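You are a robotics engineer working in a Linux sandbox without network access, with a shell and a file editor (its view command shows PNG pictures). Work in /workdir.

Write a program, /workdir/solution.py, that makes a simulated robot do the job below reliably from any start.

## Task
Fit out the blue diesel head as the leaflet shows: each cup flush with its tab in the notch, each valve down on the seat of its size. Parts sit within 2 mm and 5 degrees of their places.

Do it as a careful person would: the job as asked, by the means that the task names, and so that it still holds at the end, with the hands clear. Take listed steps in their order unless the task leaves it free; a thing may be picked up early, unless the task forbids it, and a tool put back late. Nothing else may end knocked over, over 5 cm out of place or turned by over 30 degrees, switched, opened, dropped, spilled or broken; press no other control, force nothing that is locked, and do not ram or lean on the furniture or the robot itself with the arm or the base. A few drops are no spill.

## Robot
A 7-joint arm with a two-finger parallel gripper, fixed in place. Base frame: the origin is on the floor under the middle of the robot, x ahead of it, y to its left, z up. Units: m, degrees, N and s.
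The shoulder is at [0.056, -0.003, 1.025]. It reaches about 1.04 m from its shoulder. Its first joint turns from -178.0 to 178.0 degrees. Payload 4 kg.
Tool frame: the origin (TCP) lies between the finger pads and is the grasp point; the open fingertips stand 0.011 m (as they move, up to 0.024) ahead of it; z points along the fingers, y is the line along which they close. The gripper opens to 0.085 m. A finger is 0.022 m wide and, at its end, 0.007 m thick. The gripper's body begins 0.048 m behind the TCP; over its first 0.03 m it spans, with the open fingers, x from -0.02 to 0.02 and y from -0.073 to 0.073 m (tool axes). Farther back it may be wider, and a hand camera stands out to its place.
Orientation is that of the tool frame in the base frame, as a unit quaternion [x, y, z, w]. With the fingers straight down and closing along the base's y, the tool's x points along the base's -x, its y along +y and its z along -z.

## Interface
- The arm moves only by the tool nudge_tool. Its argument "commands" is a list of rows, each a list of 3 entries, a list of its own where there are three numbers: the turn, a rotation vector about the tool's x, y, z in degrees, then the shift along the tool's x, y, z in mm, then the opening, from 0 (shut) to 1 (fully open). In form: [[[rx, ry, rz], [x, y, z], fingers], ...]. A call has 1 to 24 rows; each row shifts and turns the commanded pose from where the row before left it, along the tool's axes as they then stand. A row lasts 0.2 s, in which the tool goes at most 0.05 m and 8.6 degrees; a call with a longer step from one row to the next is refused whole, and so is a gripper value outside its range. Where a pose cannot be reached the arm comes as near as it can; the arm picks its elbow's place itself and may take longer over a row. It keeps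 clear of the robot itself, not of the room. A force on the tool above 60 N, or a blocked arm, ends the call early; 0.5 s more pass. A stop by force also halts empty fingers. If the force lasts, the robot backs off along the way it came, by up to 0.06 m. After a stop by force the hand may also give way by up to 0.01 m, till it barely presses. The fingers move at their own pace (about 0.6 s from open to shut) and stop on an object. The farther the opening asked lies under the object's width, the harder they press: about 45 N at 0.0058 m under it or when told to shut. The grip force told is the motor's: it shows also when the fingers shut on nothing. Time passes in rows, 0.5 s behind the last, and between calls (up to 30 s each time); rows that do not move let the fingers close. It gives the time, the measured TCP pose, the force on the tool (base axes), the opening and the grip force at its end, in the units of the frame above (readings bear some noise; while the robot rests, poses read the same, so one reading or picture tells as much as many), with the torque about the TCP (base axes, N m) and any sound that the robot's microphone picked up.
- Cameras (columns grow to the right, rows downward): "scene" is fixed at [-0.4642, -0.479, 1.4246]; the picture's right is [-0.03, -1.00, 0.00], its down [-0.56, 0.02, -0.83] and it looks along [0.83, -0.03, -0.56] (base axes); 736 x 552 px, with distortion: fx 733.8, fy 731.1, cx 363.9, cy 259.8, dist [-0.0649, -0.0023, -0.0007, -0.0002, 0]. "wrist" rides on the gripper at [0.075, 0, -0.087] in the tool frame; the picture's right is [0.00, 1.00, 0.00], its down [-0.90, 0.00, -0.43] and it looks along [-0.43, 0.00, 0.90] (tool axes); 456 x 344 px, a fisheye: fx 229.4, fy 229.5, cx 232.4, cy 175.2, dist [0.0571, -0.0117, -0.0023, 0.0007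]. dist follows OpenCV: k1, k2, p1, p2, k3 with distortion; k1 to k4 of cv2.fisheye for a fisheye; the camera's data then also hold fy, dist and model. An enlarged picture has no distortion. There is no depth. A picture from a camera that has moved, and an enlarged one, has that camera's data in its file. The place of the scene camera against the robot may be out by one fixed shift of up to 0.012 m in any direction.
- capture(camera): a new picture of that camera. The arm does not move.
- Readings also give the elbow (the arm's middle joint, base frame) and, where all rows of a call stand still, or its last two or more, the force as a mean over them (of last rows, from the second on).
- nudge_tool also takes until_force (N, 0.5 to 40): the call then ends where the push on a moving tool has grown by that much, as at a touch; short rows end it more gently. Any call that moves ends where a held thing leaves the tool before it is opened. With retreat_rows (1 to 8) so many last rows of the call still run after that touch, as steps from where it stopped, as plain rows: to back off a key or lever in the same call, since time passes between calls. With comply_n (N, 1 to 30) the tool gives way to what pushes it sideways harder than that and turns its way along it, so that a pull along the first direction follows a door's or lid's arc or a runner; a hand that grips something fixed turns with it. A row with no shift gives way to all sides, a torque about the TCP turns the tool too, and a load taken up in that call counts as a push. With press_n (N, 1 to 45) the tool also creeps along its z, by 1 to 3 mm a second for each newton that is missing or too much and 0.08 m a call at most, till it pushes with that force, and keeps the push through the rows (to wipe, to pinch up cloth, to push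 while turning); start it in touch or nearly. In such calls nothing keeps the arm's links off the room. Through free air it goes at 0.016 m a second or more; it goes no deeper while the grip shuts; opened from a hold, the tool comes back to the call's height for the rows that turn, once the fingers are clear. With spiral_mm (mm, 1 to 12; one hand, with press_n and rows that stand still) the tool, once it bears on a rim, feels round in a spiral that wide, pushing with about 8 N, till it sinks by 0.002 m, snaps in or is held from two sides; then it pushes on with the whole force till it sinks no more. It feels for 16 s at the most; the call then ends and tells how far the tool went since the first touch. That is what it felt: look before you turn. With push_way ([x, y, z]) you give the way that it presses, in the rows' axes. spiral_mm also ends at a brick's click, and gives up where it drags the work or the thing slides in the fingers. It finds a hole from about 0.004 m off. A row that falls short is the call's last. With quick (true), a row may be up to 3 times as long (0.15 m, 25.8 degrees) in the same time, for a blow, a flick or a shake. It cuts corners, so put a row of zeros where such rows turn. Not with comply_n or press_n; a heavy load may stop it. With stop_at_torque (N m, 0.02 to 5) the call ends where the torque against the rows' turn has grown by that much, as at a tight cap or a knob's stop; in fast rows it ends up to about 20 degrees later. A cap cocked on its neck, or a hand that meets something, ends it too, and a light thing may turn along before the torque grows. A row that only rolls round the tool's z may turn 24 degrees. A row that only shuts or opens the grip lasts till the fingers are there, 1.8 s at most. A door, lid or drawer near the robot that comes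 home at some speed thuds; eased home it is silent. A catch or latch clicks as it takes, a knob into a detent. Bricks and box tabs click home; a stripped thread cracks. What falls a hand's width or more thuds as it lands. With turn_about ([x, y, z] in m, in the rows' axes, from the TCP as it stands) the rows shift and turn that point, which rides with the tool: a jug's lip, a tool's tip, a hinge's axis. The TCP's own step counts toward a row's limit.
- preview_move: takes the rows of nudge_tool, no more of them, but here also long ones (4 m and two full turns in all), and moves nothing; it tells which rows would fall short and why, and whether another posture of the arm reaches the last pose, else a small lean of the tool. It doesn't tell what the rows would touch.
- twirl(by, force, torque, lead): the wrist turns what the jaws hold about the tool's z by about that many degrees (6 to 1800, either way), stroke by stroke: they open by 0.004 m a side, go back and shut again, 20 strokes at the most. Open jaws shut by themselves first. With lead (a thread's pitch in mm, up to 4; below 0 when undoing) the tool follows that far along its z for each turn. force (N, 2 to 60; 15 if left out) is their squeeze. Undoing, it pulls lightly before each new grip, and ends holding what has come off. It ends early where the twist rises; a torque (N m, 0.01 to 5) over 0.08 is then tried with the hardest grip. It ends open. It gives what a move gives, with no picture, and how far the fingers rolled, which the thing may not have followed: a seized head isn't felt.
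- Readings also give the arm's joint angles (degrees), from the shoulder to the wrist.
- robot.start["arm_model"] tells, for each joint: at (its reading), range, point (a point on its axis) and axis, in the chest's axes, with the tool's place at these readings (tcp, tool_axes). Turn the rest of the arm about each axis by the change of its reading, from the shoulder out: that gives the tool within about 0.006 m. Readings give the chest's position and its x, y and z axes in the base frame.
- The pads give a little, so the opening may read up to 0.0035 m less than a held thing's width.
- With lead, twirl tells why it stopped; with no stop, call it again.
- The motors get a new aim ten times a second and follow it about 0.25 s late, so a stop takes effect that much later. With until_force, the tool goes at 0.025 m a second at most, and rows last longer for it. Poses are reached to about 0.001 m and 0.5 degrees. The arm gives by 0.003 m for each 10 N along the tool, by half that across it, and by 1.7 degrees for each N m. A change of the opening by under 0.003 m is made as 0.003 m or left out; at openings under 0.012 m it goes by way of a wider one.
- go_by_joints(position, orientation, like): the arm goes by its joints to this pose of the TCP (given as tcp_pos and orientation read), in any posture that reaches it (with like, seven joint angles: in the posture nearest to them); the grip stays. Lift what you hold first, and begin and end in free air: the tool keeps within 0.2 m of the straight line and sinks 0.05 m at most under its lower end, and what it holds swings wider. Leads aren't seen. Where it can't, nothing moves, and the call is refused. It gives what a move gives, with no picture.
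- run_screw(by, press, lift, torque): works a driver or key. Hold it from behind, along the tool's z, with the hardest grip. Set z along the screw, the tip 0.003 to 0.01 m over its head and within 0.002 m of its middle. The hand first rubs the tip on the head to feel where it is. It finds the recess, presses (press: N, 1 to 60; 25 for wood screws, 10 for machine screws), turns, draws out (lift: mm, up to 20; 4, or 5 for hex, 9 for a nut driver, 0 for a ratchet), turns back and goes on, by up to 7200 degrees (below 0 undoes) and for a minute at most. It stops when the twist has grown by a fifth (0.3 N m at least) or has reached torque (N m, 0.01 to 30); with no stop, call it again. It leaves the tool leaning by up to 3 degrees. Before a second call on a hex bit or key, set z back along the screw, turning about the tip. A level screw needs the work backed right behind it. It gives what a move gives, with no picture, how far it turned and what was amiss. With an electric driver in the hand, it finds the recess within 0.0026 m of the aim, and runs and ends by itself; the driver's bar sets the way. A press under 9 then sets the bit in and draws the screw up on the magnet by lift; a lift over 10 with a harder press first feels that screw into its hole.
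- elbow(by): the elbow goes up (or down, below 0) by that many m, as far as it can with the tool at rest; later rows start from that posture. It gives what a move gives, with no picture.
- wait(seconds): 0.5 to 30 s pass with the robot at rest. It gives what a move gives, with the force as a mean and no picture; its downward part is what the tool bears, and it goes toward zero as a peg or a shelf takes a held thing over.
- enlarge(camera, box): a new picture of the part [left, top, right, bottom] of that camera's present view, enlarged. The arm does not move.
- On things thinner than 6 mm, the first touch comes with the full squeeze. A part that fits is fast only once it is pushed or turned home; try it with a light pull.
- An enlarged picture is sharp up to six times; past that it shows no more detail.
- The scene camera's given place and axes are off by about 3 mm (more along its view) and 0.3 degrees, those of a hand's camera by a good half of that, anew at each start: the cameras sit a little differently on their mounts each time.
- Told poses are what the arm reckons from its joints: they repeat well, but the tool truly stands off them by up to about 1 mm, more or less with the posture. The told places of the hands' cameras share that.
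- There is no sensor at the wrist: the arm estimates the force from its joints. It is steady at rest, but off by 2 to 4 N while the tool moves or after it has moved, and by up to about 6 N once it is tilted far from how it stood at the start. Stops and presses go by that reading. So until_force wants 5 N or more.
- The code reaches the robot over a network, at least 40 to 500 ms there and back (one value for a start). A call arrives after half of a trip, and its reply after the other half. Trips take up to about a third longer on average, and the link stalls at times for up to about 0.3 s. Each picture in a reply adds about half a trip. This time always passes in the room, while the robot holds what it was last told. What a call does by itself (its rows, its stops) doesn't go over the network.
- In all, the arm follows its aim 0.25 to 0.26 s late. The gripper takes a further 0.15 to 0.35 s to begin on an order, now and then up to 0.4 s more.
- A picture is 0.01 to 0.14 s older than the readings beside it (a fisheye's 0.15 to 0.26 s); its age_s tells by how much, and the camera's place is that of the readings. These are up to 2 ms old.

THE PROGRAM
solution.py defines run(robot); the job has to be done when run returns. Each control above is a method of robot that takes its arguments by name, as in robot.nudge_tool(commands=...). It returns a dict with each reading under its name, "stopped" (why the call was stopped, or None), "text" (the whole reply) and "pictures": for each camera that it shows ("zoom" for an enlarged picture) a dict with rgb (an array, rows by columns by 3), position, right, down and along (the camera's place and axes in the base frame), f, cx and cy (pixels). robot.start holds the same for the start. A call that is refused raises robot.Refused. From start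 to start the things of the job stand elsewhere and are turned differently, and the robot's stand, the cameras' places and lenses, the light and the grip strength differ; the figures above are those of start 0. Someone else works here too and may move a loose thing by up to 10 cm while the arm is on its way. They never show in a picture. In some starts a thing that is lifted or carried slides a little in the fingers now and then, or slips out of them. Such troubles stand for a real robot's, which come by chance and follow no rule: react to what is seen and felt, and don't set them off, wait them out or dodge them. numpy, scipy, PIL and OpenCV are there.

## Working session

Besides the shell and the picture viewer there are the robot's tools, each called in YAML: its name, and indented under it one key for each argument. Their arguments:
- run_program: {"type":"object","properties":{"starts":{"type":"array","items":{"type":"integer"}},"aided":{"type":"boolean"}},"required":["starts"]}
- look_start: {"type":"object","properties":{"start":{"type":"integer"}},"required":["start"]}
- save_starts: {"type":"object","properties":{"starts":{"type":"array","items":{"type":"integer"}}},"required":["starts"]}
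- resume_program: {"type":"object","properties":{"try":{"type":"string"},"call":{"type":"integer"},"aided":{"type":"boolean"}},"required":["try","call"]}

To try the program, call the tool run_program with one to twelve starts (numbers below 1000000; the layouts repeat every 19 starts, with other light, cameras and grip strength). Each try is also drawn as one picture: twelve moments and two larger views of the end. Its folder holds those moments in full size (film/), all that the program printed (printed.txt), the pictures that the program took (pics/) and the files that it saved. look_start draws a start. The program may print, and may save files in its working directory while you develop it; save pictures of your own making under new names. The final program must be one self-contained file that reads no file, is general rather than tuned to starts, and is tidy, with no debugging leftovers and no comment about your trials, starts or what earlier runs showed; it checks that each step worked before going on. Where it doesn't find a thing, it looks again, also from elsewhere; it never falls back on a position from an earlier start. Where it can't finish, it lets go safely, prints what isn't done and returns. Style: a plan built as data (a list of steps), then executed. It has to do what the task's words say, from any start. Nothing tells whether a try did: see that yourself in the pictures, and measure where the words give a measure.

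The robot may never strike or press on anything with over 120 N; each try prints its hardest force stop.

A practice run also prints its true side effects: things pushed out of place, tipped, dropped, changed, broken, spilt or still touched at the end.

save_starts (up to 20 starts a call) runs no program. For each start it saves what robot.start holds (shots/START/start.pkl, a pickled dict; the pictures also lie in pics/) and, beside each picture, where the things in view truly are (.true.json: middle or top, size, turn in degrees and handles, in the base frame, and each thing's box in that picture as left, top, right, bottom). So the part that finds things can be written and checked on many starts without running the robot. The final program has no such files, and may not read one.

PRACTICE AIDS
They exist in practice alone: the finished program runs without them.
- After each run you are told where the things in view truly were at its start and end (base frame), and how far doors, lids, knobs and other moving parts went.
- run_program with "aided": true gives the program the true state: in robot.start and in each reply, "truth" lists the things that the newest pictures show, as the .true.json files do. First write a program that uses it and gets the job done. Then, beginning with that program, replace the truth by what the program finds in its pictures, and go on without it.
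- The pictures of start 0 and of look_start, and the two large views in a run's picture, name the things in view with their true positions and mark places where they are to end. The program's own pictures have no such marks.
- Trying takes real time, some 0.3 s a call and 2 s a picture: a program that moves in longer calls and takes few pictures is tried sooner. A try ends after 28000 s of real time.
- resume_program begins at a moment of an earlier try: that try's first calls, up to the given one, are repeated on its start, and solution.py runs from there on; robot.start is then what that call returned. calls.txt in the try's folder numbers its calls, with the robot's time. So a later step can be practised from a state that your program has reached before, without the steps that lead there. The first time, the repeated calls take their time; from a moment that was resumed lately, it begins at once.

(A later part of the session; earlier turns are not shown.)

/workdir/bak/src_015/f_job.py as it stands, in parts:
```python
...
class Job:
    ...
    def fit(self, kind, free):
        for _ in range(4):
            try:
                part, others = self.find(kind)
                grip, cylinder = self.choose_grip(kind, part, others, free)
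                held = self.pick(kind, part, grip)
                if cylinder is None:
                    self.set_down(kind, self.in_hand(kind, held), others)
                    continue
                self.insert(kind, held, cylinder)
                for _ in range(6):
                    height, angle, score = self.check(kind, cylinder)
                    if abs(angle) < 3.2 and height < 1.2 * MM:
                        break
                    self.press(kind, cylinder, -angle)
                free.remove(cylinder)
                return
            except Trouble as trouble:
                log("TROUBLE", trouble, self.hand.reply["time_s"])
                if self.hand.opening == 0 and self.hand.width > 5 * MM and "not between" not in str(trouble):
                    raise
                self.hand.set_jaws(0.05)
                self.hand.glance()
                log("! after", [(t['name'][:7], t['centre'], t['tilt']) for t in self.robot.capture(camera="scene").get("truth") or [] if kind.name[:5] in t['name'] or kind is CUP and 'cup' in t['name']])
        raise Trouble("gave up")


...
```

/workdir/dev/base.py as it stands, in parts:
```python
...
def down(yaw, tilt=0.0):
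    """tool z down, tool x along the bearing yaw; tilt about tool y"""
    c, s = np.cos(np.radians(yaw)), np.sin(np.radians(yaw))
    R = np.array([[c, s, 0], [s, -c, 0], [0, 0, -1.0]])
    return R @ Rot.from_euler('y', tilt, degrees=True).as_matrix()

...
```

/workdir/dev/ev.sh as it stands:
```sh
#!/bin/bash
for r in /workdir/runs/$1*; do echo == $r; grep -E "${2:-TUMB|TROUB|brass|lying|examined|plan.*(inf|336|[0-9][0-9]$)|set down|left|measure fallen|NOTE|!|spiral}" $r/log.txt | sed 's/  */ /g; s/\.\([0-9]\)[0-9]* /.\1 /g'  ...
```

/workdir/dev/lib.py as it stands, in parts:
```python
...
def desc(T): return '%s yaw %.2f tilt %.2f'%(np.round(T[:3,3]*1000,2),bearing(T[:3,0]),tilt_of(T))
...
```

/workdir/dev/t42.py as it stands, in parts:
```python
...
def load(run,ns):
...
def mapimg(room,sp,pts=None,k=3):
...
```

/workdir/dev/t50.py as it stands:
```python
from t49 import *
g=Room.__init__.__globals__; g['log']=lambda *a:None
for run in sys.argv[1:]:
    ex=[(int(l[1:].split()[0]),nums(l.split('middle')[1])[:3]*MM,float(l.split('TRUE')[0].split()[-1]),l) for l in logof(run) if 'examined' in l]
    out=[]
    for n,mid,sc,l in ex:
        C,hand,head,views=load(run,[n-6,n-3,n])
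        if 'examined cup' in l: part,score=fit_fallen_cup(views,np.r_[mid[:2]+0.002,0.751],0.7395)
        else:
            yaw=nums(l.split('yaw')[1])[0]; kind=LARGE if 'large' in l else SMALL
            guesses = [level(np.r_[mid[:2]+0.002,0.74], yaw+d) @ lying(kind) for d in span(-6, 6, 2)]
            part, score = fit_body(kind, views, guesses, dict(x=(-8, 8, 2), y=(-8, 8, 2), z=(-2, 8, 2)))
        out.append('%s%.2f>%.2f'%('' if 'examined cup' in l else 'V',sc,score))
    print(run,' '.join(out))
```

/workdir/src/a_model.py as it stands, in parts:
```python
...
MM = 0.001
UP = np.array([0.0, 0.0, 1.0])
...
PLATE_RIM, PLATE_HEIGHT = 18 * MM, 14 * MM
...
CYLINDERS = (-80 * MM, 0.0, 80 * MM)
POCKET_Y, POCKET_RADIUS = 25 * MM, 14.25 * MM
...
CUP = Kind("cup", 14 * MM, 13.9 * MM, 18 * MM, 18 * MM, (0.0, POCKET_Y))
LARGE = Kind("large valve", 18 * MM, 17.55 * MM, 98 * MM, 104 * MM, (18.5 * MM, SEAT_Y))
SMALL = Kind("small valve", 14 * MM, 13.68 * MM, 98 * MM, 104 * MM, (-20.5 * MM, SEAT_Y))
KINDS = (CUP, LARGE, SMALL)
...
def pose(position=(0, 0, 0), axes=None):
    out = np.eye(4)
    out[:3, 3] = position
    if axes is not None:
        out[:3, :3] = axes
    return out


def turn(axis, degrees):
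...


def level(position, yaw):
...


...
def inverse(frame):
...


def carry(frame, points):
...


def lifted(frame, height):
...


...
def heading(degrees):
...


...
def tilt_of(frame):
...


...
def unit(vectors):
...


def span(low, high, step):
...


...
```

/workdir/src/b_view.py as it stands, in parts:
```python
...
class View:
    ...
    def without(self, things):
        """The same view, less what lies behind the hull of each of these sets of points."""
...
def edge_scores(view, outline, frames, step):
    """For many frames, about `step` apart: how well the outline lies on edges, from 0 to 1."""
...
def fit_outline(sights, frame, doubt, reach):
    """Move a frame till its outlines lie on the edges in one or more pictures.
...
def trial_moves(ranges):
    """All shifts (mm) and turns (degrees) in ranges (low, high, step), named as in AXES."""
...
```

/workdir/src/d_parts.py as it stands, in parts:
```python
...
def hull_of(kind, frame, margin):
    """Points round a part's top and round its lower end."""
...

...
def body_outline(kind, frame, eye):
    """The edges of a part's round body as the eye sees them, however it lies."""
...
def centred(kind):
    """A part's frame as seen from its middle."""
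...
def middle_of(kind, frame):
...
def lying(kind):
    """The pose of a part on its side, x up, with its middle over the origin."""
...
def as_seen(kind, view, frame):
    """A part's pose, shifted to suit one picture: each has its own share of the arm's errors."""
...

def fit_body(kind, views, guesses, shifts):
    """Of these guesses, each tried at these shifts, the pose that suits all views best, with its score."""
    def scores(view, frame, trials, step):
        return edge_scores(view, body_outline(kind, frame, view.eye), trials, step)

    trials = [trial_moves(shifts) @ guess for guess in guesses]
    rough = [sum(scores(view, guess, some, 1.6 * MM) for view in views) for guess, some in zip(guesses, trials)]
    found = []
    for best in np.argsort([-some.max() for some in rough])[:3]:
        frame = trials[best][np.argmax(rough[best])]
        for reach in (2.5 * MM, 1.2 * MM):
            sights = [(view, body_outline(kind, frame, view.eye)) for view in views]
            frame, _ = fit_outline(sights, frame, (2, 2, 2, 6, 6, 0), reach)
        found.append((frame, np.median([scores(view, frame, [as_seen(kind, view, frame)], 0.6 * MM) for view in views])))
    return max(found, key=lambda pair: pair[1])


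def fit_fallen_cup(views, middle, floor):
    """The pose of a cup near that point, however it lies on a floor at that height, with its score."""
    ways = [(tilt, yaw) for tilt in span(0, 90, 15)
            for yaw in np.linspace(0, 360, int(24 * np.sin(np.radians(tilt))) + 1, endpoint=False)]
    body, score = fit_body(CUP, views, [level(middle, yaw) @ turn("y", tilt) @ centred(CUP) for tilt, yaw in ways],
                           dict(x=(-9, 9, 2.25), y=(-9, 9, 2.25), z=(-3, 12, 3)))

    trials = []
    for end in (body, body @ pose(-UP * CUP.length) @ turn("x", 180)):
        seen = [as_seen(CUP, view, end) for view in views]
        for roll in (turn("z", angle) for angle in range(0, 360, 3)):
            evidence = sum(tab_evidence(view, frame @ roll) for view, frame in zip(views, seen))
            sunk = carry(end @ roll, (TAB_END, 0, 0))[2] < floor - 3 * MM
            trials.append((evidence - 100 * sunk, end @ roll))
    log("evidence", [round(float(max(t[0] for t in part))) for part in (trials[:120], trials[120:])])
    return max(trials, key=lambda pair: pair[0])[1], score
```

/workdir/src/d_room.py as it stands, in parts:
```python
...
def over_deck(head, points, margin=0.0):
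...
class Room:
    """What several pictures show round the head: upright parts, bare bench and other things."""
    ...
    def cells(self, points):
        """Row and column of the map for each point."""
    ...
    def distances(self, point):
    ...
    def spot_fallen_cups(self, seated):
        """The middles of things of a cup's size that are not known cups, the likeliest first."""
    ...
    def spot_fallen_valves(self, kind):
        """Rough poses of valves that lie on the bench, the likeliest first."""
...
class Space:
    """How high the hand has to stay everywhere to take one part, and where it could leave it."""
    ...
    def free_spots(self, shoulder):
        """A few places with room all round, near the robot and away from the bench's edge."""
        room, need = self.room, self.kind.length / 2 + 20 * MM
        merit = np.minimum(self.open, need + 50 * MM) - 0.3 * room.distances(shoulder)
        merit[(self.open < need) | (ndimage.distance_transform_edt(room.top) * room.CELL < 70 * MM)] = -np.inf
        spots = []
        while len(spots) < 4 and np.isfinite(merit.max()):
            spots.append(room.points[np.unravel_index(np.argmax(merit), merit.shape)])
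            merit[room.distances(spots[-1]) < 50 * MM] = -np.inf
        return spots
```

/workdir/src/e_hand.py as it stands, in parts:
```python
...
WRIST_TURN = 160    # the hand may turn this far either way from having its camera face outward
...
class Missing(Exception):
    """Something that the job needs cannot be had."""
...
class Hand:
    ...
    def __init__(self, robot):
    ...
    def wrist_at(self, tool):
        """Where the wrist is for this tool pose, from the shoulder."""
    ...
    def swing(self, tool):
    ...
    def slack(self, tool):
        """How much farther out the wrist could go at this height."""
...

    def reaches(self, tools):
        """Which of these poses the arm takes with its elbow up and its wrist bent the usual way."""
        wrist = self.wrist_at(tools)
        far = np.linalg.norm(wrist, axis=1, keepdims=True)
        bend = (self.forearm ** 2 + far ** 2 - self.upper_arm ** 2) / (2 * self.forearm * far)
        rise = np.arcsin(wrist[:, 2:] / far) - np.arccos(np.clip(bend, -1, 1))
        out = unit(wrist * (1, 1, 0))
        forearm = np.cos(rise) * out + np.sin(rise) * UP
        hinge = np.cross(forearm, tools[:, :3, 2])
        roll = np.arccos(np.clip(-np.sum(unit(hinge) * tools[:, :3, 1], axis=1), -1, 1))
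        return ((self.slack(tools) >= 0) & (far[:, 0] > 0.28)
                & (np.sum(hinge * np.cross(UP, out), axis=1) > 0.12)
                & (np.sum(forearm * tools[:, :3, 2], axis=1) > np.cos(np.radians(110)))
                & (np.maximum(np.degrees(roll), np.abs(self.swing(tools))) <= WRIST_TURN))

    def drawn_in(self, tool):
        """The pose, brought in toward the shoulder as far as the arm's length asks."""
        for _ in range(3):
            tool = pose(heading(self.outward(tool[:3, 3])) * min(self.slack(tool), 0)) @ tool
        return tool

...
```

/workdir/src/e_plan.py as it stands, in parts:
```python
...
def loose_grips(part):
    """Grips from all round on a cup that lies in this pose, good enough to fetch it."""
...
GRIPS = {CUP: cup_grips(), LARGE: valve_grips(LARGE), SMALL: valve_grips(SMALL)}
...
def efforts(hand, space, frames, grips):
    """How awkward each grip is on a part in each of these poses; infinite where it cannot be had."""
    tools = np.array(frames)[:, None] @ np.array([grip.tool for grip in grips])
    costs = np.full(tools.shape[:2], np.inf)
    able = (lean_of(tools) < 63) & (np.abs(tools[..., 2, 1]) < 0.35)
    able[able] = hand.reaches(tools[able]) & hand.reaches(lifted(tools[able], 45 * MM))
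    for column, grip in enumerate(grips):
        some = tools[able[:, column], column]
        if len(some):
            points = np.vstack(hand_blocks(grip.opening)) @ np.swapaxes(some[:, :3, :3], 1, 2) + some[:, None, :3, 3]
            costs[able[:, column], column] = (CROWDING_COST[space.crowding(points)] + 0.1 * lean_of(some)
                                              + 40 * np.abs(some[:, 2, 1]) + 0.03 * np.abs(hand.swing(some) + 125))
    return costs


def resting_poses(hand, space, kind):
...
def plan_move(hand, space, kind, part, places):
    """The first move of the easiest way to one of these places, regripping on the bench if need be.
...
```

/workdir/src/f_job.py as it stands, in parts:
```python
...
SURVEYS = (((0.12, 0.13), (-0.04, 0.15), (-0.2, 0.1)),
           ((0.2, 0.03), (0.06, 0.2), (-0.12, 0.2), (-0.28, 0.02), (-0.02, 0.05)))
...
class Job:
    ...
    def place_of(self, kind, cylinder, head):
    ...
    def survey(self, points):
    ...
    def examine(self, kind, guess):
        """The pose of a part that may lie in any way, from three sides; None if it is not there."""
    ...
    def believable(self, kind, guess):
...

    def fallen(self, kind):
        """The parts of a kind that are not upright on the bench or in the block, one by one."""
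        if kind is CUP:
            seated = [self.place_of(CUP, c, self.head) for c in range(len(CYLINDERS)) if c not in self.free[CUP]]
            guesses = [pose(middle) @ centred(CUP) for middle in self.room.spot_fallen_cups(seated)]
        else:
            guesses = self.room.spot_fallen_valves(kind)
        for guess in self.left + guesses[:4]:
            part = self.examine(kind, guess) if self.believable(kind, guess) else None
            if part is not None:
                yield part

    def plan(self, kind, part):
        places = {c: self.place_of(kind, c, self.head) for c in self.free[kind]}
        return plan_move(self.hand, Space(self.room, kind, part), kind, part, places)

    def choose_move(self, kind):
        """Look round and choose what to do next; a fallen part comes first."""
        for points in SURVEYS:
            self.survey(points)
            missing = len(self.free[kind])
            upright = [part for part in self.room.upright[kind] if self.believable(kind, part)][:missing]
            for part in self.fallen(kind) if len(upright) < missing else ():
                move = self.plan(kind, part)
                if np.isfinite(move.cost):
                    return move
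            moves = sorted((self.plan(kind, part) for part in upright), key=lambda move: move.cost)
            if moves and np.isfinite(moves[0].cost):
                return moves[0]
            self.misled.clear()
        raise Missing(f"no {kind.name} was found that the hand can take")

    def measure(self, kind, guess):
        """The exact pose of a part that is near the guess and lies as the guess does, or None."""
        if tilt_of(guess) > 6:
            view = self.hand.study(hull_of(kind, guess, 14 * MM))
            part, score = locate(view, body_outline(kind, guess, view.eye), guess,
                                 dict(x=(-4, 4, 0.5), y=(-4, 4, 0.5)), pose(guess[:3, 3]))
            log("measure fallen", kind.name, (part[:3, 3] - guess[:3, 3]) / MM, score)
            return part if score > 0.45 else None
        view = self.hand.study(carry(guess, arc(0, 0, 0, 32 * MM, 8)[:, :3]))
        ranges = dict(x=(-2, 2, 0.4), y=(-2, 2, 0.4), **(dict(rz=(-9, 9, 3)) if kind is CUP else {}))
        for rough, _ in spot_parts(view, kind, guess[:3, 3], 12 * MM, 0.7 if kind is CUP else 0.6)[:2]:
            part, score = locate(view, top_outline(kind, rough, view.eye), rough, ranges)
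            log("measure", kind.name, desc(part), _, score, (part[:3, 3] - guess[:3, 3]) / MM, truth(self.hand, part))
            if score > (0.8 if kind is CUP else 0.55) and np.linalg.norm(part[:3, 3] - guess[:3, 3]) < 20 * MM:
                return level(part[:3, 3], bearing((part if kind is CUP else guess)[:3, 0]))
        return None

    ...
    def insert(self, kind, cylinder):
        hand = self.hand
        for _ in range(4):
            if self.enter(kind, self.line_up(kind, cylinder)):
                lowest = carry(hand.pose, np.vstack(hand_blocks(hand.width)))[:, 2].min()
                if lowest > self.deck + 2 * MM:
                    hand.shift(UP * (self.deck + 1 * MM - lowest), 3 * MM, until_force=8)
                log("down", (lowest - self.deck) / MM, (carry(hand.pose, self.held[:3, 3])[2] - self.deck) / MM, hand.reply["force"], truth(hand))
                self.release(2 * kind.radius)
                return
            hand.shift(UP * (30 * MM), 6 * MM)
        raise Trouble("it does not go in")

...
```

```bash
cd /workdir; P="TUMB|TROUB|lying|examined|plan.*(inf|336|[0-9][0-9]$)|set down|left|NOTE|!|spiral"; dev/ev.sh 019_start4 "$P|top in hand|tip" 180 | tail -n +18 | head -48;  dev/ev.sh 019_start5 "$P" 180 | head -40
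```

```text
[143 265s] plan [ 49.3 -686.3 753.59] yaw 149.7 tilt 88.7 cost 192.7 13.1 grip 454 lean 59.0 swing 85.3 336
[153 301s] set down [ 50.2 -668.6 752.73] yaw -145.3 tilt 89.9 for [ 49.5 -668.8 753.89] yaw -60.0 tilt 90.0 [-2.0, 1.2, 4.8] 0.0 TRUE [0.056, -0.676, 0.756] yaw 31.0 tilt 91 top 0
[156 305s] left TRUE [0.053, -0.678, 0.756] yaw 31.0 tilt 90 top 0.775
[171 326s] examined cup [ 48.0 -670.3 754.16] yaw -149.1 tilt 89.9 middle [ 52.6 -678.0 754.16] x [-0.2 -0.1 0.95] 0.8 TRUE [0.053, -0.678, 0.756] yaw 31.0 tilt 90 top 0.775
[171 326s] plan [ 48.0 -670.3 754.16] yaw -149.1 tilt 89.9 cost 95.9 3.8 grip 371 lean 34.9 swing -137.3 336
[182 360s] set down [ 16.4 -715.2 757.3 ] yaw 120.3 tilt 0.3 for [ 16.5 -714.1 757.89] yaw 120.0 tilt 0.0 [-0.7, 4.4, 3.6] 0.0 TRUE [0.017, -0.714, 0.749] yaw -149.0 tilt 0 top 0.7
[185 365s] left TRUE [0.017, -0.714, 0.749] yaw -149.0 tilt 0 top 0.758
[200 395s] top in hand [-0.6 -0.9 0. 0. 0. 0.1 ] 0.925
[203 401s] top in hand [ 0. -0.0 0.0 0. -0. 0.57] 0.964
[226 438s] top in hand [ 0.0 -1.3 0. 0. -0. 0.38] 0.945
[229 443s] top in hand [ 0. 0.0 0. 0. -0. -0.47] 0.936
[262 490s] top in hand [-0.3 -0.8 0. 0. -0. 0.31] 0.908
[265 496s] top in hand [ 0. 0.0 -0.0 0. 0. 0.02] 0.973
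[304 547s] top in hand [ 0.4 -0.4 0. -0. -0. 0. ] 0.638
[310 559s] TUMBLED [ 101. -636.3 920.2] yaw 143.3 tilt 165.90
[316 567s] lying [(0.72, '[ 161.1 -682.8 757.81] yaw 140.0 tilt 81.58'), (0.71, '[ 163.7 -679.4 757.81] yaw 145.0 tilt 81.58')]
[325 583s] examined large valve [ 169.4 -682.0 757.08] yaw 146.0 tilt 78.7 middle [ 129.3 -655.4 747.55] x [-0.1 0.1 0.98] 0.6 TRUE [0.129, -0.654, 0.751] yaw 102.0 tilt 81 top 0.7
[325 583s] plan [ 169.4 -682.0 757.08] yaw 146.0 tilt 78.7 cost inf inf grip 0 lean 58.7 swing -145.4 48
[334 591s] examined large valve [ 169.4 -681.3 757.01] yaw 145.0 tilt 81.0 middle [ 129.3 -654.1 749.35] x [-0.1 0.0 0.99] 0.6 TRUE [0.129, -0.654, 0.751] yaw 102.0 tilt 81 top 0.7
[334 591s] plan [ 169.4 -681.3 757.01] yaw 145.0 tilt 81.0 cost 110.5 7.0 grip 11 lean 15.5 swing 55.1 48
[346 625s] set down [ 47.7 -617.9 756.84] yaw -29.9 tilt 81.1 for [ 47.0 -617.4 757.81] yaw -30.0 tilt 81.5 [-0.2, 1.3, 4.4] 0.0 TRUE [0.092, -0.643, 0.75] yaw -88.0 tilt 82 top 0.
[349 629s] left TRUE [0.092, -0.643, 0.75] yaw -91.0 tilt 82 top 0.779
[355 638s] lying [(0.78, '[ 45.1 -623.6 757.81] yaw -25.0 tilt 81.58')]
[364 654s] examined large valve [ 48.2 -619. 754.63] yaw -28.1 tilt 80.2 middle [ 89.9 -643.3 746.3 ] x [ 0.1 -0.0 0.99] 0.6 TRUE [0.092, -0.643, 0.75] yaw -91.0 tilt 82 top 0.779
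[372 671s] top in hand [ 0.4 -0.7 0. -0. -0. -0. ] 0.588
[377 686s] top in hand [ 0. 0.1 0.1 0. 0. -0. ] 0.656
[379 687s] tip [-0.4 -1.8 -0. ] 0.950
[405 725s] top in hand [-0.3 -0.4 -0. 0. -0. 0. ] 0.931
[408 731s] top in hand [ 0. 0.2 -0.0 0. 0. -0. ] 0.868
[410 732s] tip [ 0.5 -0.0 -0. ] 0.955
[438 772s] top in hand [-0.6 -0.5 0. 0. -0. -0. ] 0.929
[441 777s] top in hand [ 0. -0.0 -0.0 0. 0. 0. ] 0.845
[443 778s] tip [ 0.8 -0.0 -0. ] 0.957
[467 811s] top in hand [-0.4 -0.4 -0. 0. -0. 0. ] 0.909
[472 822s] TUMBLED [ 99.3 -636.4 917.5] yaw 142.9 tilt 166.12
[478 830s] lying [(0.59, '[ 83.0 -637.4 753.86] yaw -5.0 tilt 83.88'), (0.85, '[ 66.0 -628.2 753.86] yaw -10.0 tilt 83.88'), (0.83, '[ 68.5 -628.2 753.86] yaw -10.0 tilt 83.88')]
[487 844s] examined small valve [ 67.1 -626.1 753.78] yaw -13.9 tilt 83.8 middle [ 114.9 -635.8 748.51] x [ 0.1 -0.0 0.99] 0.7 TRUE [0.116, -0.636, 0.749] yaw 80.0 tilt 84 top 0.77
[495 861s] top in hand [-1.5 -0.7 0. -0. 0. 0. ] 0.631
[500 876s] top in hand [-0. 0.0 -0.0 -0. 0. -0. ] 0.845
[502 878s] tip [-0.8 0.2 0. ] 0.859
[529 917s] top in hand [-0.3 -0.9 -0. 0. 0. 0. ] 0.881
[532 922s] top in hand [-0. -0. 0.0 0. -0. -0. ] 0.924
[534 924s] tip [ 0.8 -0.1 0. ] 0.920
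[562 963s] top in hand [ 0.5 -0.8 -0. -0. -0. -0. ] 0.839
[566 972s] top in hand [-0. -0.0 -0.0 -0. -0. -0. ] 0.887
[568 974s] tip [-0.5 0.0 0. ] 0.914
== /workdir/runs/019_start5
[33 63s] TUMBLED [ 112. -617.5 888.5] yaw 130.5 tilt 147.21
[48 82s] examined cup [ 152.8 -684.8 739.28] yaw 51.0 tilt 179.8 middle [ 152.8 -684.8 748.28] x [ 0.6 0.7 -0. ] 0.9 TRUE [0.153, -0.684, 0.749] yaw -39.0 tilt 180 top 0.758
[48 82s] plan [ 152.8 -684.8 739.28] yaw 51.0 tilt 179.8 cost 312.0 13.2 grip 499 lean 15.0 swing -69.0 336
[57 107s] set down [ 28.4 -709.6 739.4 ] yaw 30.2 tilt 179.9 for [ 28.1 -708.9 740.4 ] yaw 30.0 tilt 180.0 [-1.9, -0.4, 6.3] 0.0 TRUE [0.028, -0.709, 0.749] yaw -60.0 tilt 180 top 
[60 112s] left TRUE [0.028, -0.709, 0.749] yaw -60.0 tilt 180 top 0.758
[75 134s] examined cup [ 27.0 -709.1 739.61] yaw 30.4 tilt 179.4 middle [ 27.0 -709.2 748.61] x [ 0.8 0.5 -0. ] 0.9 TRUE [0.028, -0.709, 0.749] yaw -60.0 tilt 180 top 0.758
[75 134s] plan [ 27.0 -709.1 739.61] yaw 30.4 tilt 179.4 cost 212.7 11.9 grip 516 lean 45.0 swing -62.6 336
[85 166s] set down [ 34.6 -714.5 754.6 ] yaw 73.6 tilt 89.9 for [ 35.9 -713.4 754.4 ] yaw 150.0 tilt 90.0 [-1.7, 0.4, 4.3] 0.0 TRUE [0.027, -0.709, 0.756] yaw -121.0 tilt 90 top 0.
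[88 170s] left TRUE [0.025, -0.714, 0.756] yaw -121.0 tilt 90 top 0.776
[104 194s] examined cup [ 34.1 -717.3 755.41] yaw -117.7 tilt 91.2 middle [ 26.4 -712.7 755.62] x [-0.1 -0.3 0.93] 0.8 TRUE [0.025, -0.714, 0.756] yaw -121.0 tilt 90 top 0.776
[104 194s] plan [ 34.1 -717.3 755.41] yaw -117.7 tilt 91.2 cost 191.2 4.6 grip 451 lean 9.0 swing -30.9 336
[115 224s] set down [ 36.5 -704.5 755.46] yaw 68.2 tilt 90.1 for [ 35.9 -704.4 754.4 ] yaw -150.0 tilt 90.0 [-1.4, 0.7, 1.8] 0.0 TRUE [0.029, -0.71, 0.756] yaw -59.0 tilt 89 top 0.
[118 228s] left TRUE [0.028, -0.707, 0.756] yaw -59.0 tilt 90 top 0.775
[134 252s] examined cup [ 36.3 -702.3 754.53] yaw 121.8 tilt 89.8 middle [ 28.6 -707.0 754.5 ] x [-0.1 0.1 0.98] 0.7 TRUE [0.028, -0.707, 0.756] yaw -59.0 tilt 90 top 0.775
[134 252s] plan [ 36.3 -702.3 754.53] yaw 121.8 tilt 89.8 cost 100.9 1.8 grip 456 lean 12.0 swing -142.8 336
[145 281s] set down [ 20.0 -705.6 754.61] yaw 111.3 tilt 90.1 for [ 20.3 -704.4 754.4 ] yaw -30.0 tilt 90.0 [-1.0, -0.6, 0.5] 0.0 TRUE [0.028, -0.709, 0.756] yaw 60.0 tilt 90 top 0
[148 285s] left TRUE [0.03, -0.706, 0.756] yaw 60.0 tilt 90 top 0.775
[163 306s] examined cup [ 31.8 -714.0 741.37] yaw -161.3 tilt 147.6 middle [ 30.7 -709.3 748.98] x [-0.9 -0.3 0.07] 0.5 TRUE [0.03, -0.706, 0.756] yaw 60.0 tilt 90 top 0.775
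[172 318s] examined cup [ 320.4 -402.9 743.67] yaw 144.2 tilt 117.9 middle [ 314.7 -408.5 747.88] x [-0.7 0.5 -0.31] 0.1 TRUE [0.299, -0.427, 0.795] yaw -135.0 tilt 0 top 0.844
[181 331s] examined cup [ 201.5 -509. 744.86] yaw -96.0 tilt 178.6 middle [ 201.5 -509.2 753.86] x [-0.1 -0.9 -0.02] 0.3 TRUE [0.181, -0.573, 0.749] yaw -88.0 tilt 0 top 0.758
[190 344s] examined cup [ -60.5 -787.2 754.4 ] yaw 88.9 tilt 111.0 middle [ -56.0 -780.2 757.63] x [ 0.0 0.4 -0.91] 0.4 TRUE [-0.074, -0.81, 0.756] yaw -127.0 tilt 0 top 0.773
[225 399s] examined cup [ 31.2 -713.8 741.59] yaw 12.8 tilt 149.3 middle [ 30.4 -709.2 749.33] x [ 0.9 0.2 -0.03] 0.5 TRUE [0.03, -0.706, 0.756] yaw 60.0 tilt 90 top 0.775
[234 410s] examined cup [ 297.3 -399.4 765.98] yaw -133.7 tilt 92.2 middle [ 304. -405.5 766.33] x [-0.5 -0.5 0.63] 0.2 TRUE [0.299, -0.427, 0.795] yaw -135.0 tilt 0 top 0.844
[243 424s] examined cup [ 191.6 -519. 745.61] yaw -32.2 tilt 116.9 middle [ 197.3 -513.3 749.68] x [ 0.7 -0.4 -0.41] 0.4 TRUE [0.181, -0.573, 0.749] yaw -88.0 tilt 0 top 0.758
[252 437s] examined cup [ -58.4 -779.9 756.48] yaw -64.7 tilt 89.3 middle [ -50.3 -775.9 756.38] x [ 0.1 -0.3 -0.91] 0.4 TRUE [-0.074, -0.81, 0.756] yaw -127.0 tilt 0 top 0.773
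[302 510s] examined cup [ 31.8 -711.0 744.26] yaw -126.1 tilt 151.8 middle [ 29.8 -707.3 752.19] x [-0.5 -0.7 0.22] 0.5 TRUE [0.03, -0.706, 0.756] yaw 60.0 tilt 90 top 0.775
[311 521s] examined cup [ 315.5 -416.0 758.34] yaw -175.5 tilt 61.6 middle [ 321.2 -410.5 754.07] x [-0.5 -0.0 -0.82] 0.2 TRUE [0.299, -0.427, 0.795] yaw -135.0 tilt 0 top 0.844
[320 535s] examined cup [ 189.9 -520.0 747.11] yaw -35.6 tilt 116.4 middle [ 195.7 -514.4 751.11] x [ 0.7 -0.5 -0.33] 0.3 TRUE [0.221, -0.504, 0.795] yaw -135.0 tilt 0 top 0.844
[329 548s] examined cup [ -68.0 -795.2 751.27] yaw -75.7 tilt 153.4 middle [ -64.2 -794.0 759.32] x [ 0.2 -0.9 0.04] 0.3 TRUE [-0.074, -0.81, 0.756] yaw -127.0 tilt 0 top 0.773
[348 582s] examined cup [ 31.4 -713.2 743.46] yaw 11.5 tilt 148.3 middle [ 31.0 -708.5 751.12] x [ 0.9 0.2 -0.07] 0.5 TRUE [0.03, -0.706, 0.756] yaw 60.0 tilt 90 top 0.775
[357 593s] examined cup [ -60.7 -786.4 745.74] yaw -13.1 tilt 132.1 middle [ -56.4 -781.2 751.78] x [ 0.8 -0.2 -0.44] 0.3 TRUE [-0.074, -0.81, 0.756] yaw -127.0 tilt 0 top 0.773
[366 604s] examined cup [ 302.7 -599.5 870.46] yaw 138.3 tilt 22.7 middle [ 305.6 -601.5 862.16] x [-0.6 0.6 -0.38] 0.3 TRUE [0.305, -0.602, 0.846] yaw -134.0 tilt 0 top 0.855
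[375 616s] examined cup [ 191.1 -519.1 745.84] yaw -32.1 tilt 117.3 middle [ 196.8 -513.5 749.98] x [ 0.7 -0.4 -0.41] 0.4 TRUE [0.221, -0.504, 0.795] yaw -135.0 tilt 0 top 0.844
```

```bash
cd /workdir; python3 - <<'EOF'
def sub(p,a,b,n=1):
    s=open(p).read(); assert s.count(a)>=1,(p,a); open(p,'w').write(s.replace(a,b))
p='src/e_hand.py'
s=open(p).read()
a=s.index('    def reaches'); b=s.index('    def drawn_in')
s=s[:a]+'''    def leeway(self, tools):
        """How many degrees these poses are from the arm's limits, with its elbow up and its wrist bent down."""
        wrist = self.wrist_at(tools)
        far = np.linalg.norm(wrist, axis=1, keepdims=True)
        bend = (self.forearm ** 2 + far ** 2 - self.upper_arm ** 2) / (2 * self.forearm * far)
        rise = np.arcsin(wrist[:, 2:] / far) - np.arccos(np.clip(bend, -1, 1))
        out = unit(wrist * (1, 1, 0))
        forearm = np.cos(rise) * out + np.sin(rise) * UP
        hinge = np.cross(forearm, tools[:, :3, 2])

        def angle(one, other):
            return np.degrees(np.arccos(np.clip(np.sum(one * other, axis=1), -1, 1)))

        return np.min([np.minimum(self.slack(tools), far[:, 0] - 0.28) / (1.5 * MM),
                       83 - angle(hinge, np.cross(UP, out)),
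                       110 - angle(forearm, tools[:, :3, 2]),
                       WRIST_TURN - angle(unit(hinge), -tools[:, :3, 1]),
                       WRIST_TURN - np.abs(self.swing(tools))], axis=0)

'''+s[b:]
open(p,'w').write(s)
p='src/e_plan.py'
sub(p,'''    able[able] = hand.reaches(tools[able]) & hand.reaches(lifted(tools[able], 45 * MM))
''','''    leeway = np.full(costs.shape, -1.0)
    leeway[able] = np.minimum(hand.leeway(tools[able]), hand.leeway(lifted(tools[able], 45 * MM)))
    able = leeway >= 0
''')
sub(p,'''    return costs

''','''    return costs + 2 * np.maximum(10 - leeway, 0)

''')
p='src/d_parts.py'
s=open(p).read()
a=s.index('def fit_body'); b=s.index('    trials = []\n    for end in')
s=s[:a]+'''def fit_body(kind, views, guesses, shifts):
    """Of these guesses, each tried at these shifts, the pose that suits all views best, with its score."""
    def scores(view, frame, trials, step):
        return edge_scores(view, body_outline(kind, frame, view.eye), trials, step)

    trials = [trial_moves(shifts) @ guess for guess in guesses]
    rough = [sum(scores(view, guess, some, 1.6 * MM) for view in views) for guess, some in zip(guesses, trials)]
    found = []
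    for best in np.argsort([-some.max() for some in rough])[:3]:
        frame = trials[best][np.argmax(rough[best])]
        for reach in (2.5 * MM, 1.2 * MM):
            sights = [(view, body_outline(kind, frame, view.eye)) for view in views]
            frame, _ = fit_outline(sights, frame, (2, 2, 2, 6, 6, 0), reach)
        found.append((frame, np.median([scores(view, frame, [as_seen(kind, view, frame)], 0.6 * MM) for view in views])))
    return max(found, key=lambda pair: pair[1])


def fit_fallen_cup(views, middle, floor):
    """The pose of a cup near that point, however it lies on a floor at that height, with its score."""
    def body_at(tilts, height, rises):
        ways = [level(np.r_[middle[:2], floor + height], yaw) @ turn("y", tilt) @ centred(CUP) for tilt in tilts
                for yaw in np.linspace(0, 360, int(30 * np.sin(np.radians(tilt))) + 1, endpoint=False)]
        return fit_body(CUP, views, ways, dict(x=(-10, 10, 2), y=(-10, 10, 2), z=rises))

    body, score = max(body_at([0], CUP.length / 2, (-1, 1, 2)), body_at([90], CUP.radius, (-1, 1, 2)),
                      key=lambda pair: pair[1])
    if score < 0.7:
        body, score = max((body, score), body_at(span(0, 90, 15), CUP.radius, (-3, 12, 3)), key=lambda pair: pair[1])
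'''+s[b:]
open(p,'w').write(s)
EOF
cd dev; python3 t50.py 019_start5 019_start4 018_start5
cat > t52.py <<'EOF'
from t42 import *
g=Room.__init__.__globals__; g['log']=lambda *a:None
C,hand,head,views=load(sys.argv[1],map(int,sys.argv[2:5]))
places={c:head@level((CYLINDERS[c],POCKET_Y,0),90) for c in range(3)}
room=Room(head,views,KINDS); cups=room.upright[CUP]
rng=np.random.default_rng(0); n=0; tot=[]
while n<12:
    src=cups[rng.integers(len(cups))]
    a=rng.uniform(0,360); p=src[:3,3]+heading(a)*rng.uniform(0,0.12); p[2]=room.bench
    room.upright[CUP]=[c for c in cups if c is not src]
    room.views=[v.without([hull_of(CUP,src,5*MM)]) for v in views]
    way=[turn('x',180),lying(CUP)@turn('z',rng.uniform(-130,130)),lying(CUP)@turn('z',rng.choice([-130,130]))][n%3]
    part=level(p,rng.uniform(0,360))@way
    if not (room.bare[room.cells(p)] and ndimage.distance_transform_edt(room.bare)[room.cells(p)]>6): continue
    n+=1; out=[]
    for k in range(8):
        m=plan_move(hand,Space(room,CUP,part),CUP,part,places); out.append('%.0f'%m.cost)
        if not np.isfinite(m.cost) or m.cylinder is not None: break
        part=m.rest; mid=middle_of(CUP,part); out[-1]+='@%.2f'%np.hypot(*(mid-hand.shoulder)[:2])
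        part=level(mid+np.r_[rng.normal(0,0.002,2),0],rng.normal(0,2))@pose(-mid)@part
        if 45<tilt_of(part)<135: part=part@turn('z',rng.uniform(-22,22))
    print((n-1)%3,' '.join(out)); tot.append(len(out))
print(np.mean(tot))
EOF
python3 t52.py 019_start5 18 20 22
```

```text
019_start5 0.93>0.92 0.91>0.90 0.80>0.80 0.77>0.78 0.52>0.88 0.16>0.24 0.31>0.36 0.42>0.42 0.52>0.88 0.23>0.19 0.43>0.42 0.42>0.44 0.52>0.89 0.23>0.25 0.39>0.40 0.34>0.44 0.53>0.88 0.39>0.34 0.38>0.18 0.43>0.45
019_start4 0.78>0.78 0.18>0.47 0.85>0.85 0.78>0.78 0.72>0.74 0.88>0.88 V0.61>0.46 V0.60>0.53 V0.63>0.63 V0.73>0.73
018_start5 0.90>0.90 0.89>0.90 0.78>0.77 0.31>0.33 0.89>0.89 0.30>0.26 0.34>0.40 0.41>0.37 0.31>0.40 0.30>0.25 0.35>0.40 0.42>0.36 0.46>0.83 0.82>0.83 0.80>0.82 0.68>0.84 V0.46>0.72 V0.58>0.59 V0.59>0.64
0 392@0.71 204@0.47 106@0.71 98@0.52 7
1 192@0.52 103@0.71 98@0.52 7
2 282@0.47 190@0.71 119@0.71 3
0 382@0.71 204@0.47 108@0.71 98@0.52 7
1 inf
2 inf
0 210@0.47 108@0.71 97@0.52 7
1 294@0.47 109@0.71 98@0.52 7
2 290@0.52 199@0.52 105@0.71 98@0.52 7
0 230@0.71 113@0.71 98@0.52 6
1 341@0.47 188@0.47 102@0.71 98@0.52 7
2 350@0.52 198@0.52 186@0.71 101@0.71 99@0.52 7
4.0
```

```bash
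cd /workdir/dev; python3 - <<'EOF'
s=open('t52.py').read()
s=s.replace("    print((n-1)%3,","""    if out[-1]=='inf':
        sp=Space(room,CUP,part); G=GRIPS[CUP]+loose_grips(part); e=efforts(hand,sp,[part],G)[0]
        print(desc(part),carry(inverse(head),part[:3,3]).round(3),part[:3,2].round(2),np.isfinite(e).sum(),e.min(),np.array(sp.free_spots(hand.shoulder)).round(3).tolist(),[c[:2,3].round(3).tolist() for c in room.upright[CUP]])
        im=mapimg(room,sp,np.array([part[:3,3]]*1),2).copy(); ims.append(im)
    print((n-1)%3,""").replace("tot=[]","tot=[]; ims=[]")+"if ims: cv2.imwrite('/workdir/pics/a.jpg',np.hstack(ims))\n"
open('t52.py','w').write(s)
EOF
python3 t52.py 019_start5 18 20 22 | grep yaw
```

```text
[ 187.11 -641.18  754.4 ] yaw -110.61 tilt 90.00 [-0.112  0.083 -0.101] [ 0.94 -0.35  0.  ] 4 20.018384576453983 [[0.353, -0.369, 0.74], [0.391, -0.406, 0.74], [0.433, -0.449, 0.74], [0.028, -0.709, 0.74]] [[0.093, -0.635], [0.183, -0.573]]
[ 168.67 -614.3   754.4 ] yaw 100.21 tilt 90.00 [-0.107  0.115 -0.101] [-0.98 -0.18  0.  ] 0 inf [[0.353, -0.369, 0.74], [0.391, -0.406, 0.74], [0.433, -0.449, 0.74], [0.028, -0.709, 0.74]] [[0.183, -0.573], [0.15, -0.623]]
```

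View /workdir/pics/a.jpg

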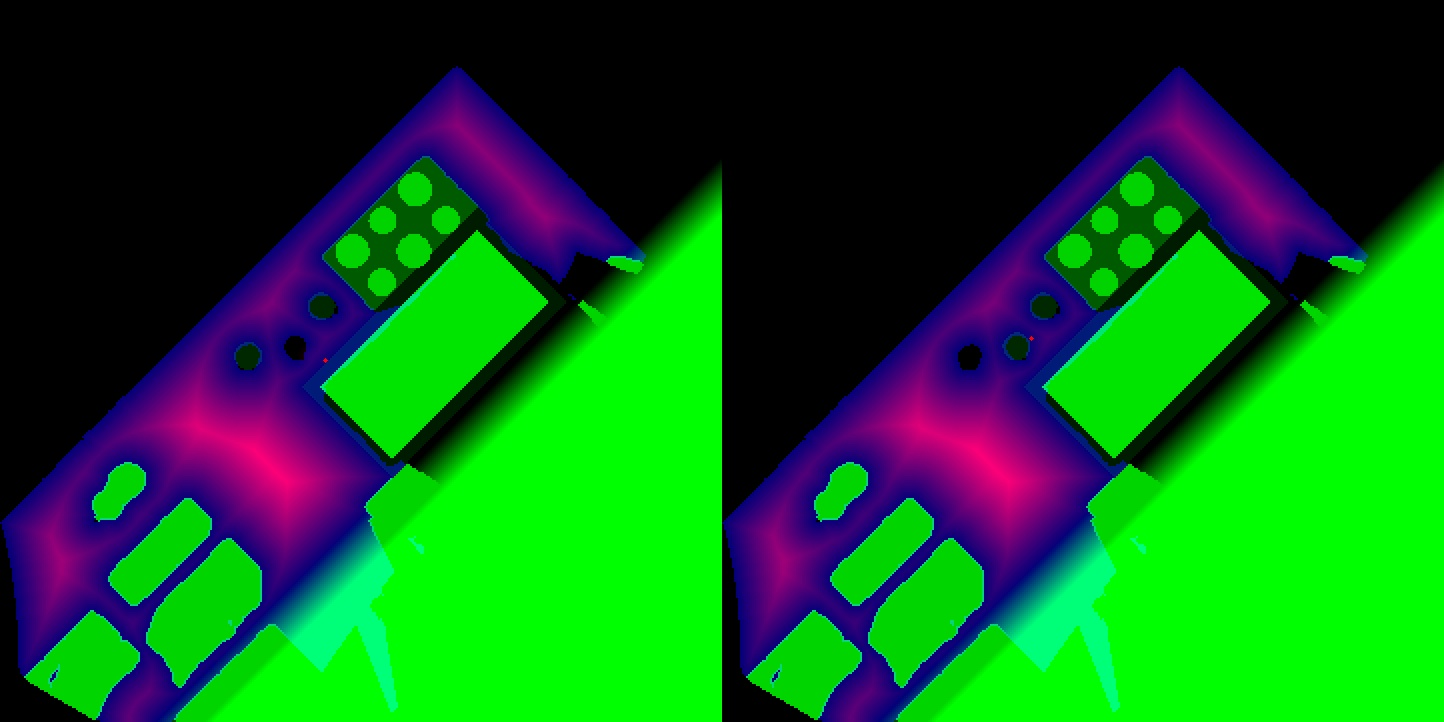

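```bash
cd /workdir; python3 - <<'EOF'
def sub(p,a,b,n=1):
    s=open(p).read(); assert s.count(a)>=1,(p,a); open(p,'w').write(s.replace(a,b))
p='src/d_room.py'
sub(p,'''        merit = np.minimum(self.open, need + 50 * MM) - 0.3 * room.distances(shoulder)''','''        merit = np.minimum(self.open, need + 50 * MM) - 0.15 * room.distances(shoulder)''')
sub(p,'while len(spots) < 4 and','while len(spots) < 5 and')
sub(p,'merit[room.distances(spots[-1]) < 50 * MM]','merit[room.distances(spots[-1]) < 45 * MM]')
sub('src/e_plan.py','''        for _ in range(4):
            leaving''','''        for _ in range(6):
            leaving''')
p='src/f_job.py'
s=open(p).read()
a=s.index('    def fallen(self'); b=s.index('    def plan(self')
s=s[:a]+'''    def fallen(self, kind):
        """Rough poses of parts that may have fallen, the likeliest first."""
        if kind is CUP:
            seated = [self.place_of(CUP, c, self.head) for c in range(len(CYLINDERS)) if c not in self.free[CUP]]
            guesses = [pose(middle) @ centred(CUP) for middle in self.room.spot_fallen_cups(seated)]
        else:
            guesses = self.room.spot_fallen_valves(kind)
        return self.left + [guess for guess in guesses if self.believable(kind, guess)][:4]

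'''+s[b:]
a=s.index('    def choose_move(self'); b=s.index('    def measure(self')
s=s[:a]+'''    def moves(self, kind):
        """Moves for the parts in view: first for one that lies on the deck, last for others that have fallen."""
        wanted = len(self.free[kind])
        upright = [part for part in self.room.upright[kind] if self.believable(kind, part)][:wanted]
        fallen = self.fallen(kind) if len(upright) < wanted else []
        urgent = int(bool(fallen) and over_deck(self.head, middle_of(kind, fallen[0])))

        def examined(guesses):
            parts = (self.examine(kind, guess) for guess in guesses if self.believable(kind, guess))
            return (self.plan(kind, part) for part in parts if part is not None)

        yield from examined(fallen[:urgent])
        yield from sorted((self.plan(kind, part) for part in upright), key=lambda move: move.cost)
        yield from examined(fallen[urgent:])

    def choose_move(self, kind):
        """Look round, if need be from elsewhere too, and choose what to do next."""
        for points in SURVEYS:
            self.survey(points)
            for move in self.moves(kind):
                if np.isfinite(move.cost):
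                    return move
            self.misled.clear()
        raise Missing(f"no {kind.name} was found that the hand can take")

'''+s[b:]
open(p,'w').write(s)
EOF
grep -m3 -n "upright large" runs/019_start4/log.txt | head -0; grep "plan" runs/019_start4/log.txt | grep " 843" | head -1 | cut -c1-60
cd dev; cat > t53.py <<'EOF'
from t42 import *
g=Room.__init__.__globals__; g['log']=lambda *a:None
C,hand,head,views=load(sys.argv[1],map(int,sys.argv[2:5]))
places={c:head@level((CYLINDERS[c],POCKET_Y,0),90) for c in [2]}
room=Room(head,views,[LARGE,SMALL])
rng=np.random.default_rng(0); n=0; tot=[]
D=ndimage.distance_transform_edt(room.bare&~over_deck(head,room.points,PLATE_RIM))
while n<15:
    p=carry(head,(rng.uniform(-0.35,0),rng.uniform(-0.05,0.22),0)); p[2]=room.bench
    way=[turn('x',180),lying(CUP)@turn('z',rng.uniform(-130,130)),lying(CUP)@turn('z',rng.choice([-130,130]))][n%3]
    part=level(p,rng.uniform(0,360))@way
    if not D[room.cells(p)]>5.5: continue
    n+=1; out=[]
    for k in range(8):
        m=plan_move(hand,Space(room,CUP,part),CUP,part,places); out.append('%.0f'%m.cost)
        if not np.isfinite(m.cost) or m.cylinder is not None: break
        part=m.rest; mid=middle_of(CUP,part); out[-1]+='@%.2f'%np.hypot(*(mid-hand.shoulder)[:2])
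        part=level(mid+np.r_[rng.normal(0,0.002,2),0],rng.normal(0,2))@pose(-mid)@part
        if 45<tilt_of(part)<135: part=part@turn('z',rng.uniform(-22,22))
    print((n-1)%3,(carry(inverse(head),p)[:2]/MM).round(),' '.join(out)); tot.append(len(out))
print(np.mean(tot))
EOF
```

```text
[296 535s] plan [ 315.34 -416.69  843.89] yaw 0.00 tilt 0.00
```

```bash
cd /workdir && ls && ls src dev && cat dev/build.sh && wc -l src/* && cat dev/exp_drop.py dev/ev.sh
```

```text
__pycache__
bak
dev
pics
runs
shots
solution.py
src
start0
dev:
base.py
build.sh
cam.py
e1.py
e2.py
e3.py
e4.py
e5.py
ev.sh
exp1.py
exp2.py
exp3.py
exp_drop.py
lib.py
mkstate.py
mont.py
moves.py
pics.py
pk.py
rep.py
show.py
slips.py
state.py
t1.py
t2.py
t20.py
t21.py
t22.py
t23.py
t24.py
t25.py
t26.py
t27.py
t28.py
t29.py
t3.py
t30.py
t31.py
t4.py
t40.py
t41.py
t42.py
t43.py
t44.py
t45.py
t46.py
t47.py
t48.py
t49.py
t5.py
t50.py
t51.py
t52.py
t53.py
t6.py

src:
a_model.py
b_view.py
c_head.py
d_parts.py
d_room.py
e_hand.py
e_plan.py
f_job.py
z_dev.py
#!/bin/bash
cd /workdir
if [ "$1" = final ]; then python3 dev/final.py; else cat src/[a-z]_*.py > solution.py; fi
python3 -m py_compile solution.py && wc -l solution.py
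  125 src/a_model.py
  260 src/b_view.py
   29 src/c_head.py
  184 src/d_parts.py
  150 src/d_room.py
  208 src/e_hand.py
  139 src/e_plan.py
  471 src/f_job.py
   30 src/z_dev.py
 1596 total

def tumble(job, kind, seed):
    hand = job.hand
    rng = np.random.default_rng(int(abs(job.robot.start["pictures"]["scene"]["f"]) * 1000) + seed)
    for _ in range(4):
        try:
            job.survey(SURVEYS[0])
            parts = job.room.upright[kind]
            if not parts: return
            part = parts[rng.integers(len(parts))]
            move = job.approach(kind, job.plan(kind, part))
            job.pick(kind, move)
            at = hand.pose[:3, 3].copy()
            if kind is not CUP or rng.random() < 0.5:
                at = carry(job.head, (rng.uniform(-0.2, -0.06), rng.uniform(0.13, 0.17), 0))
            at[2] = job.room.bench + (rng.uniform(0.07, 0.11) if kind is CUP else 0.14)
            if kind is CUP and np.linalg.norm(at[:2]) > 0.72: at[:2] *= 0.72 / np.linalg.norm(at[:2])
            job.travel(stance(at, hand.outward(at) + rng.uniform(-150, -130), TILT(rng) if kind is CUP else rng.uniform(10, 30)), kind)
            hand.set_jaws(0.06); job.held = None
            hand.rest(5)
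            hand.shift(UP * 0.04, 0.02)
            log("TUMBLED", desc(hand.pose))
            return
        except Trouble as t:
            log("TROUBLE in tumble", t); job.let_go(kind)
def TILT(rng): return rng.uniform(25, 45)
PLAN = PLAN[:3] + [step for kind in KINDS for step in [("tumble", tumble, (kind, 0))] + [("fit", Job.fit, (kind,))] * 3] + PLAN[-1:]
#!/bin/bash
for r in /workdir/runs/$1*; do echo == $r; grep -E "${2:-TUMB|TROUB|brass|lying|examined|plan.*(inf|336|[0-9][0-9]$)|set down|left|measure fallen|NOTE|!|spiral}" $r/log.txt | sed 's/  */ /g; s/\.\([0-9]\)[0-9]* /.\1 /g' | cut -c1-${3:-210}; done
```

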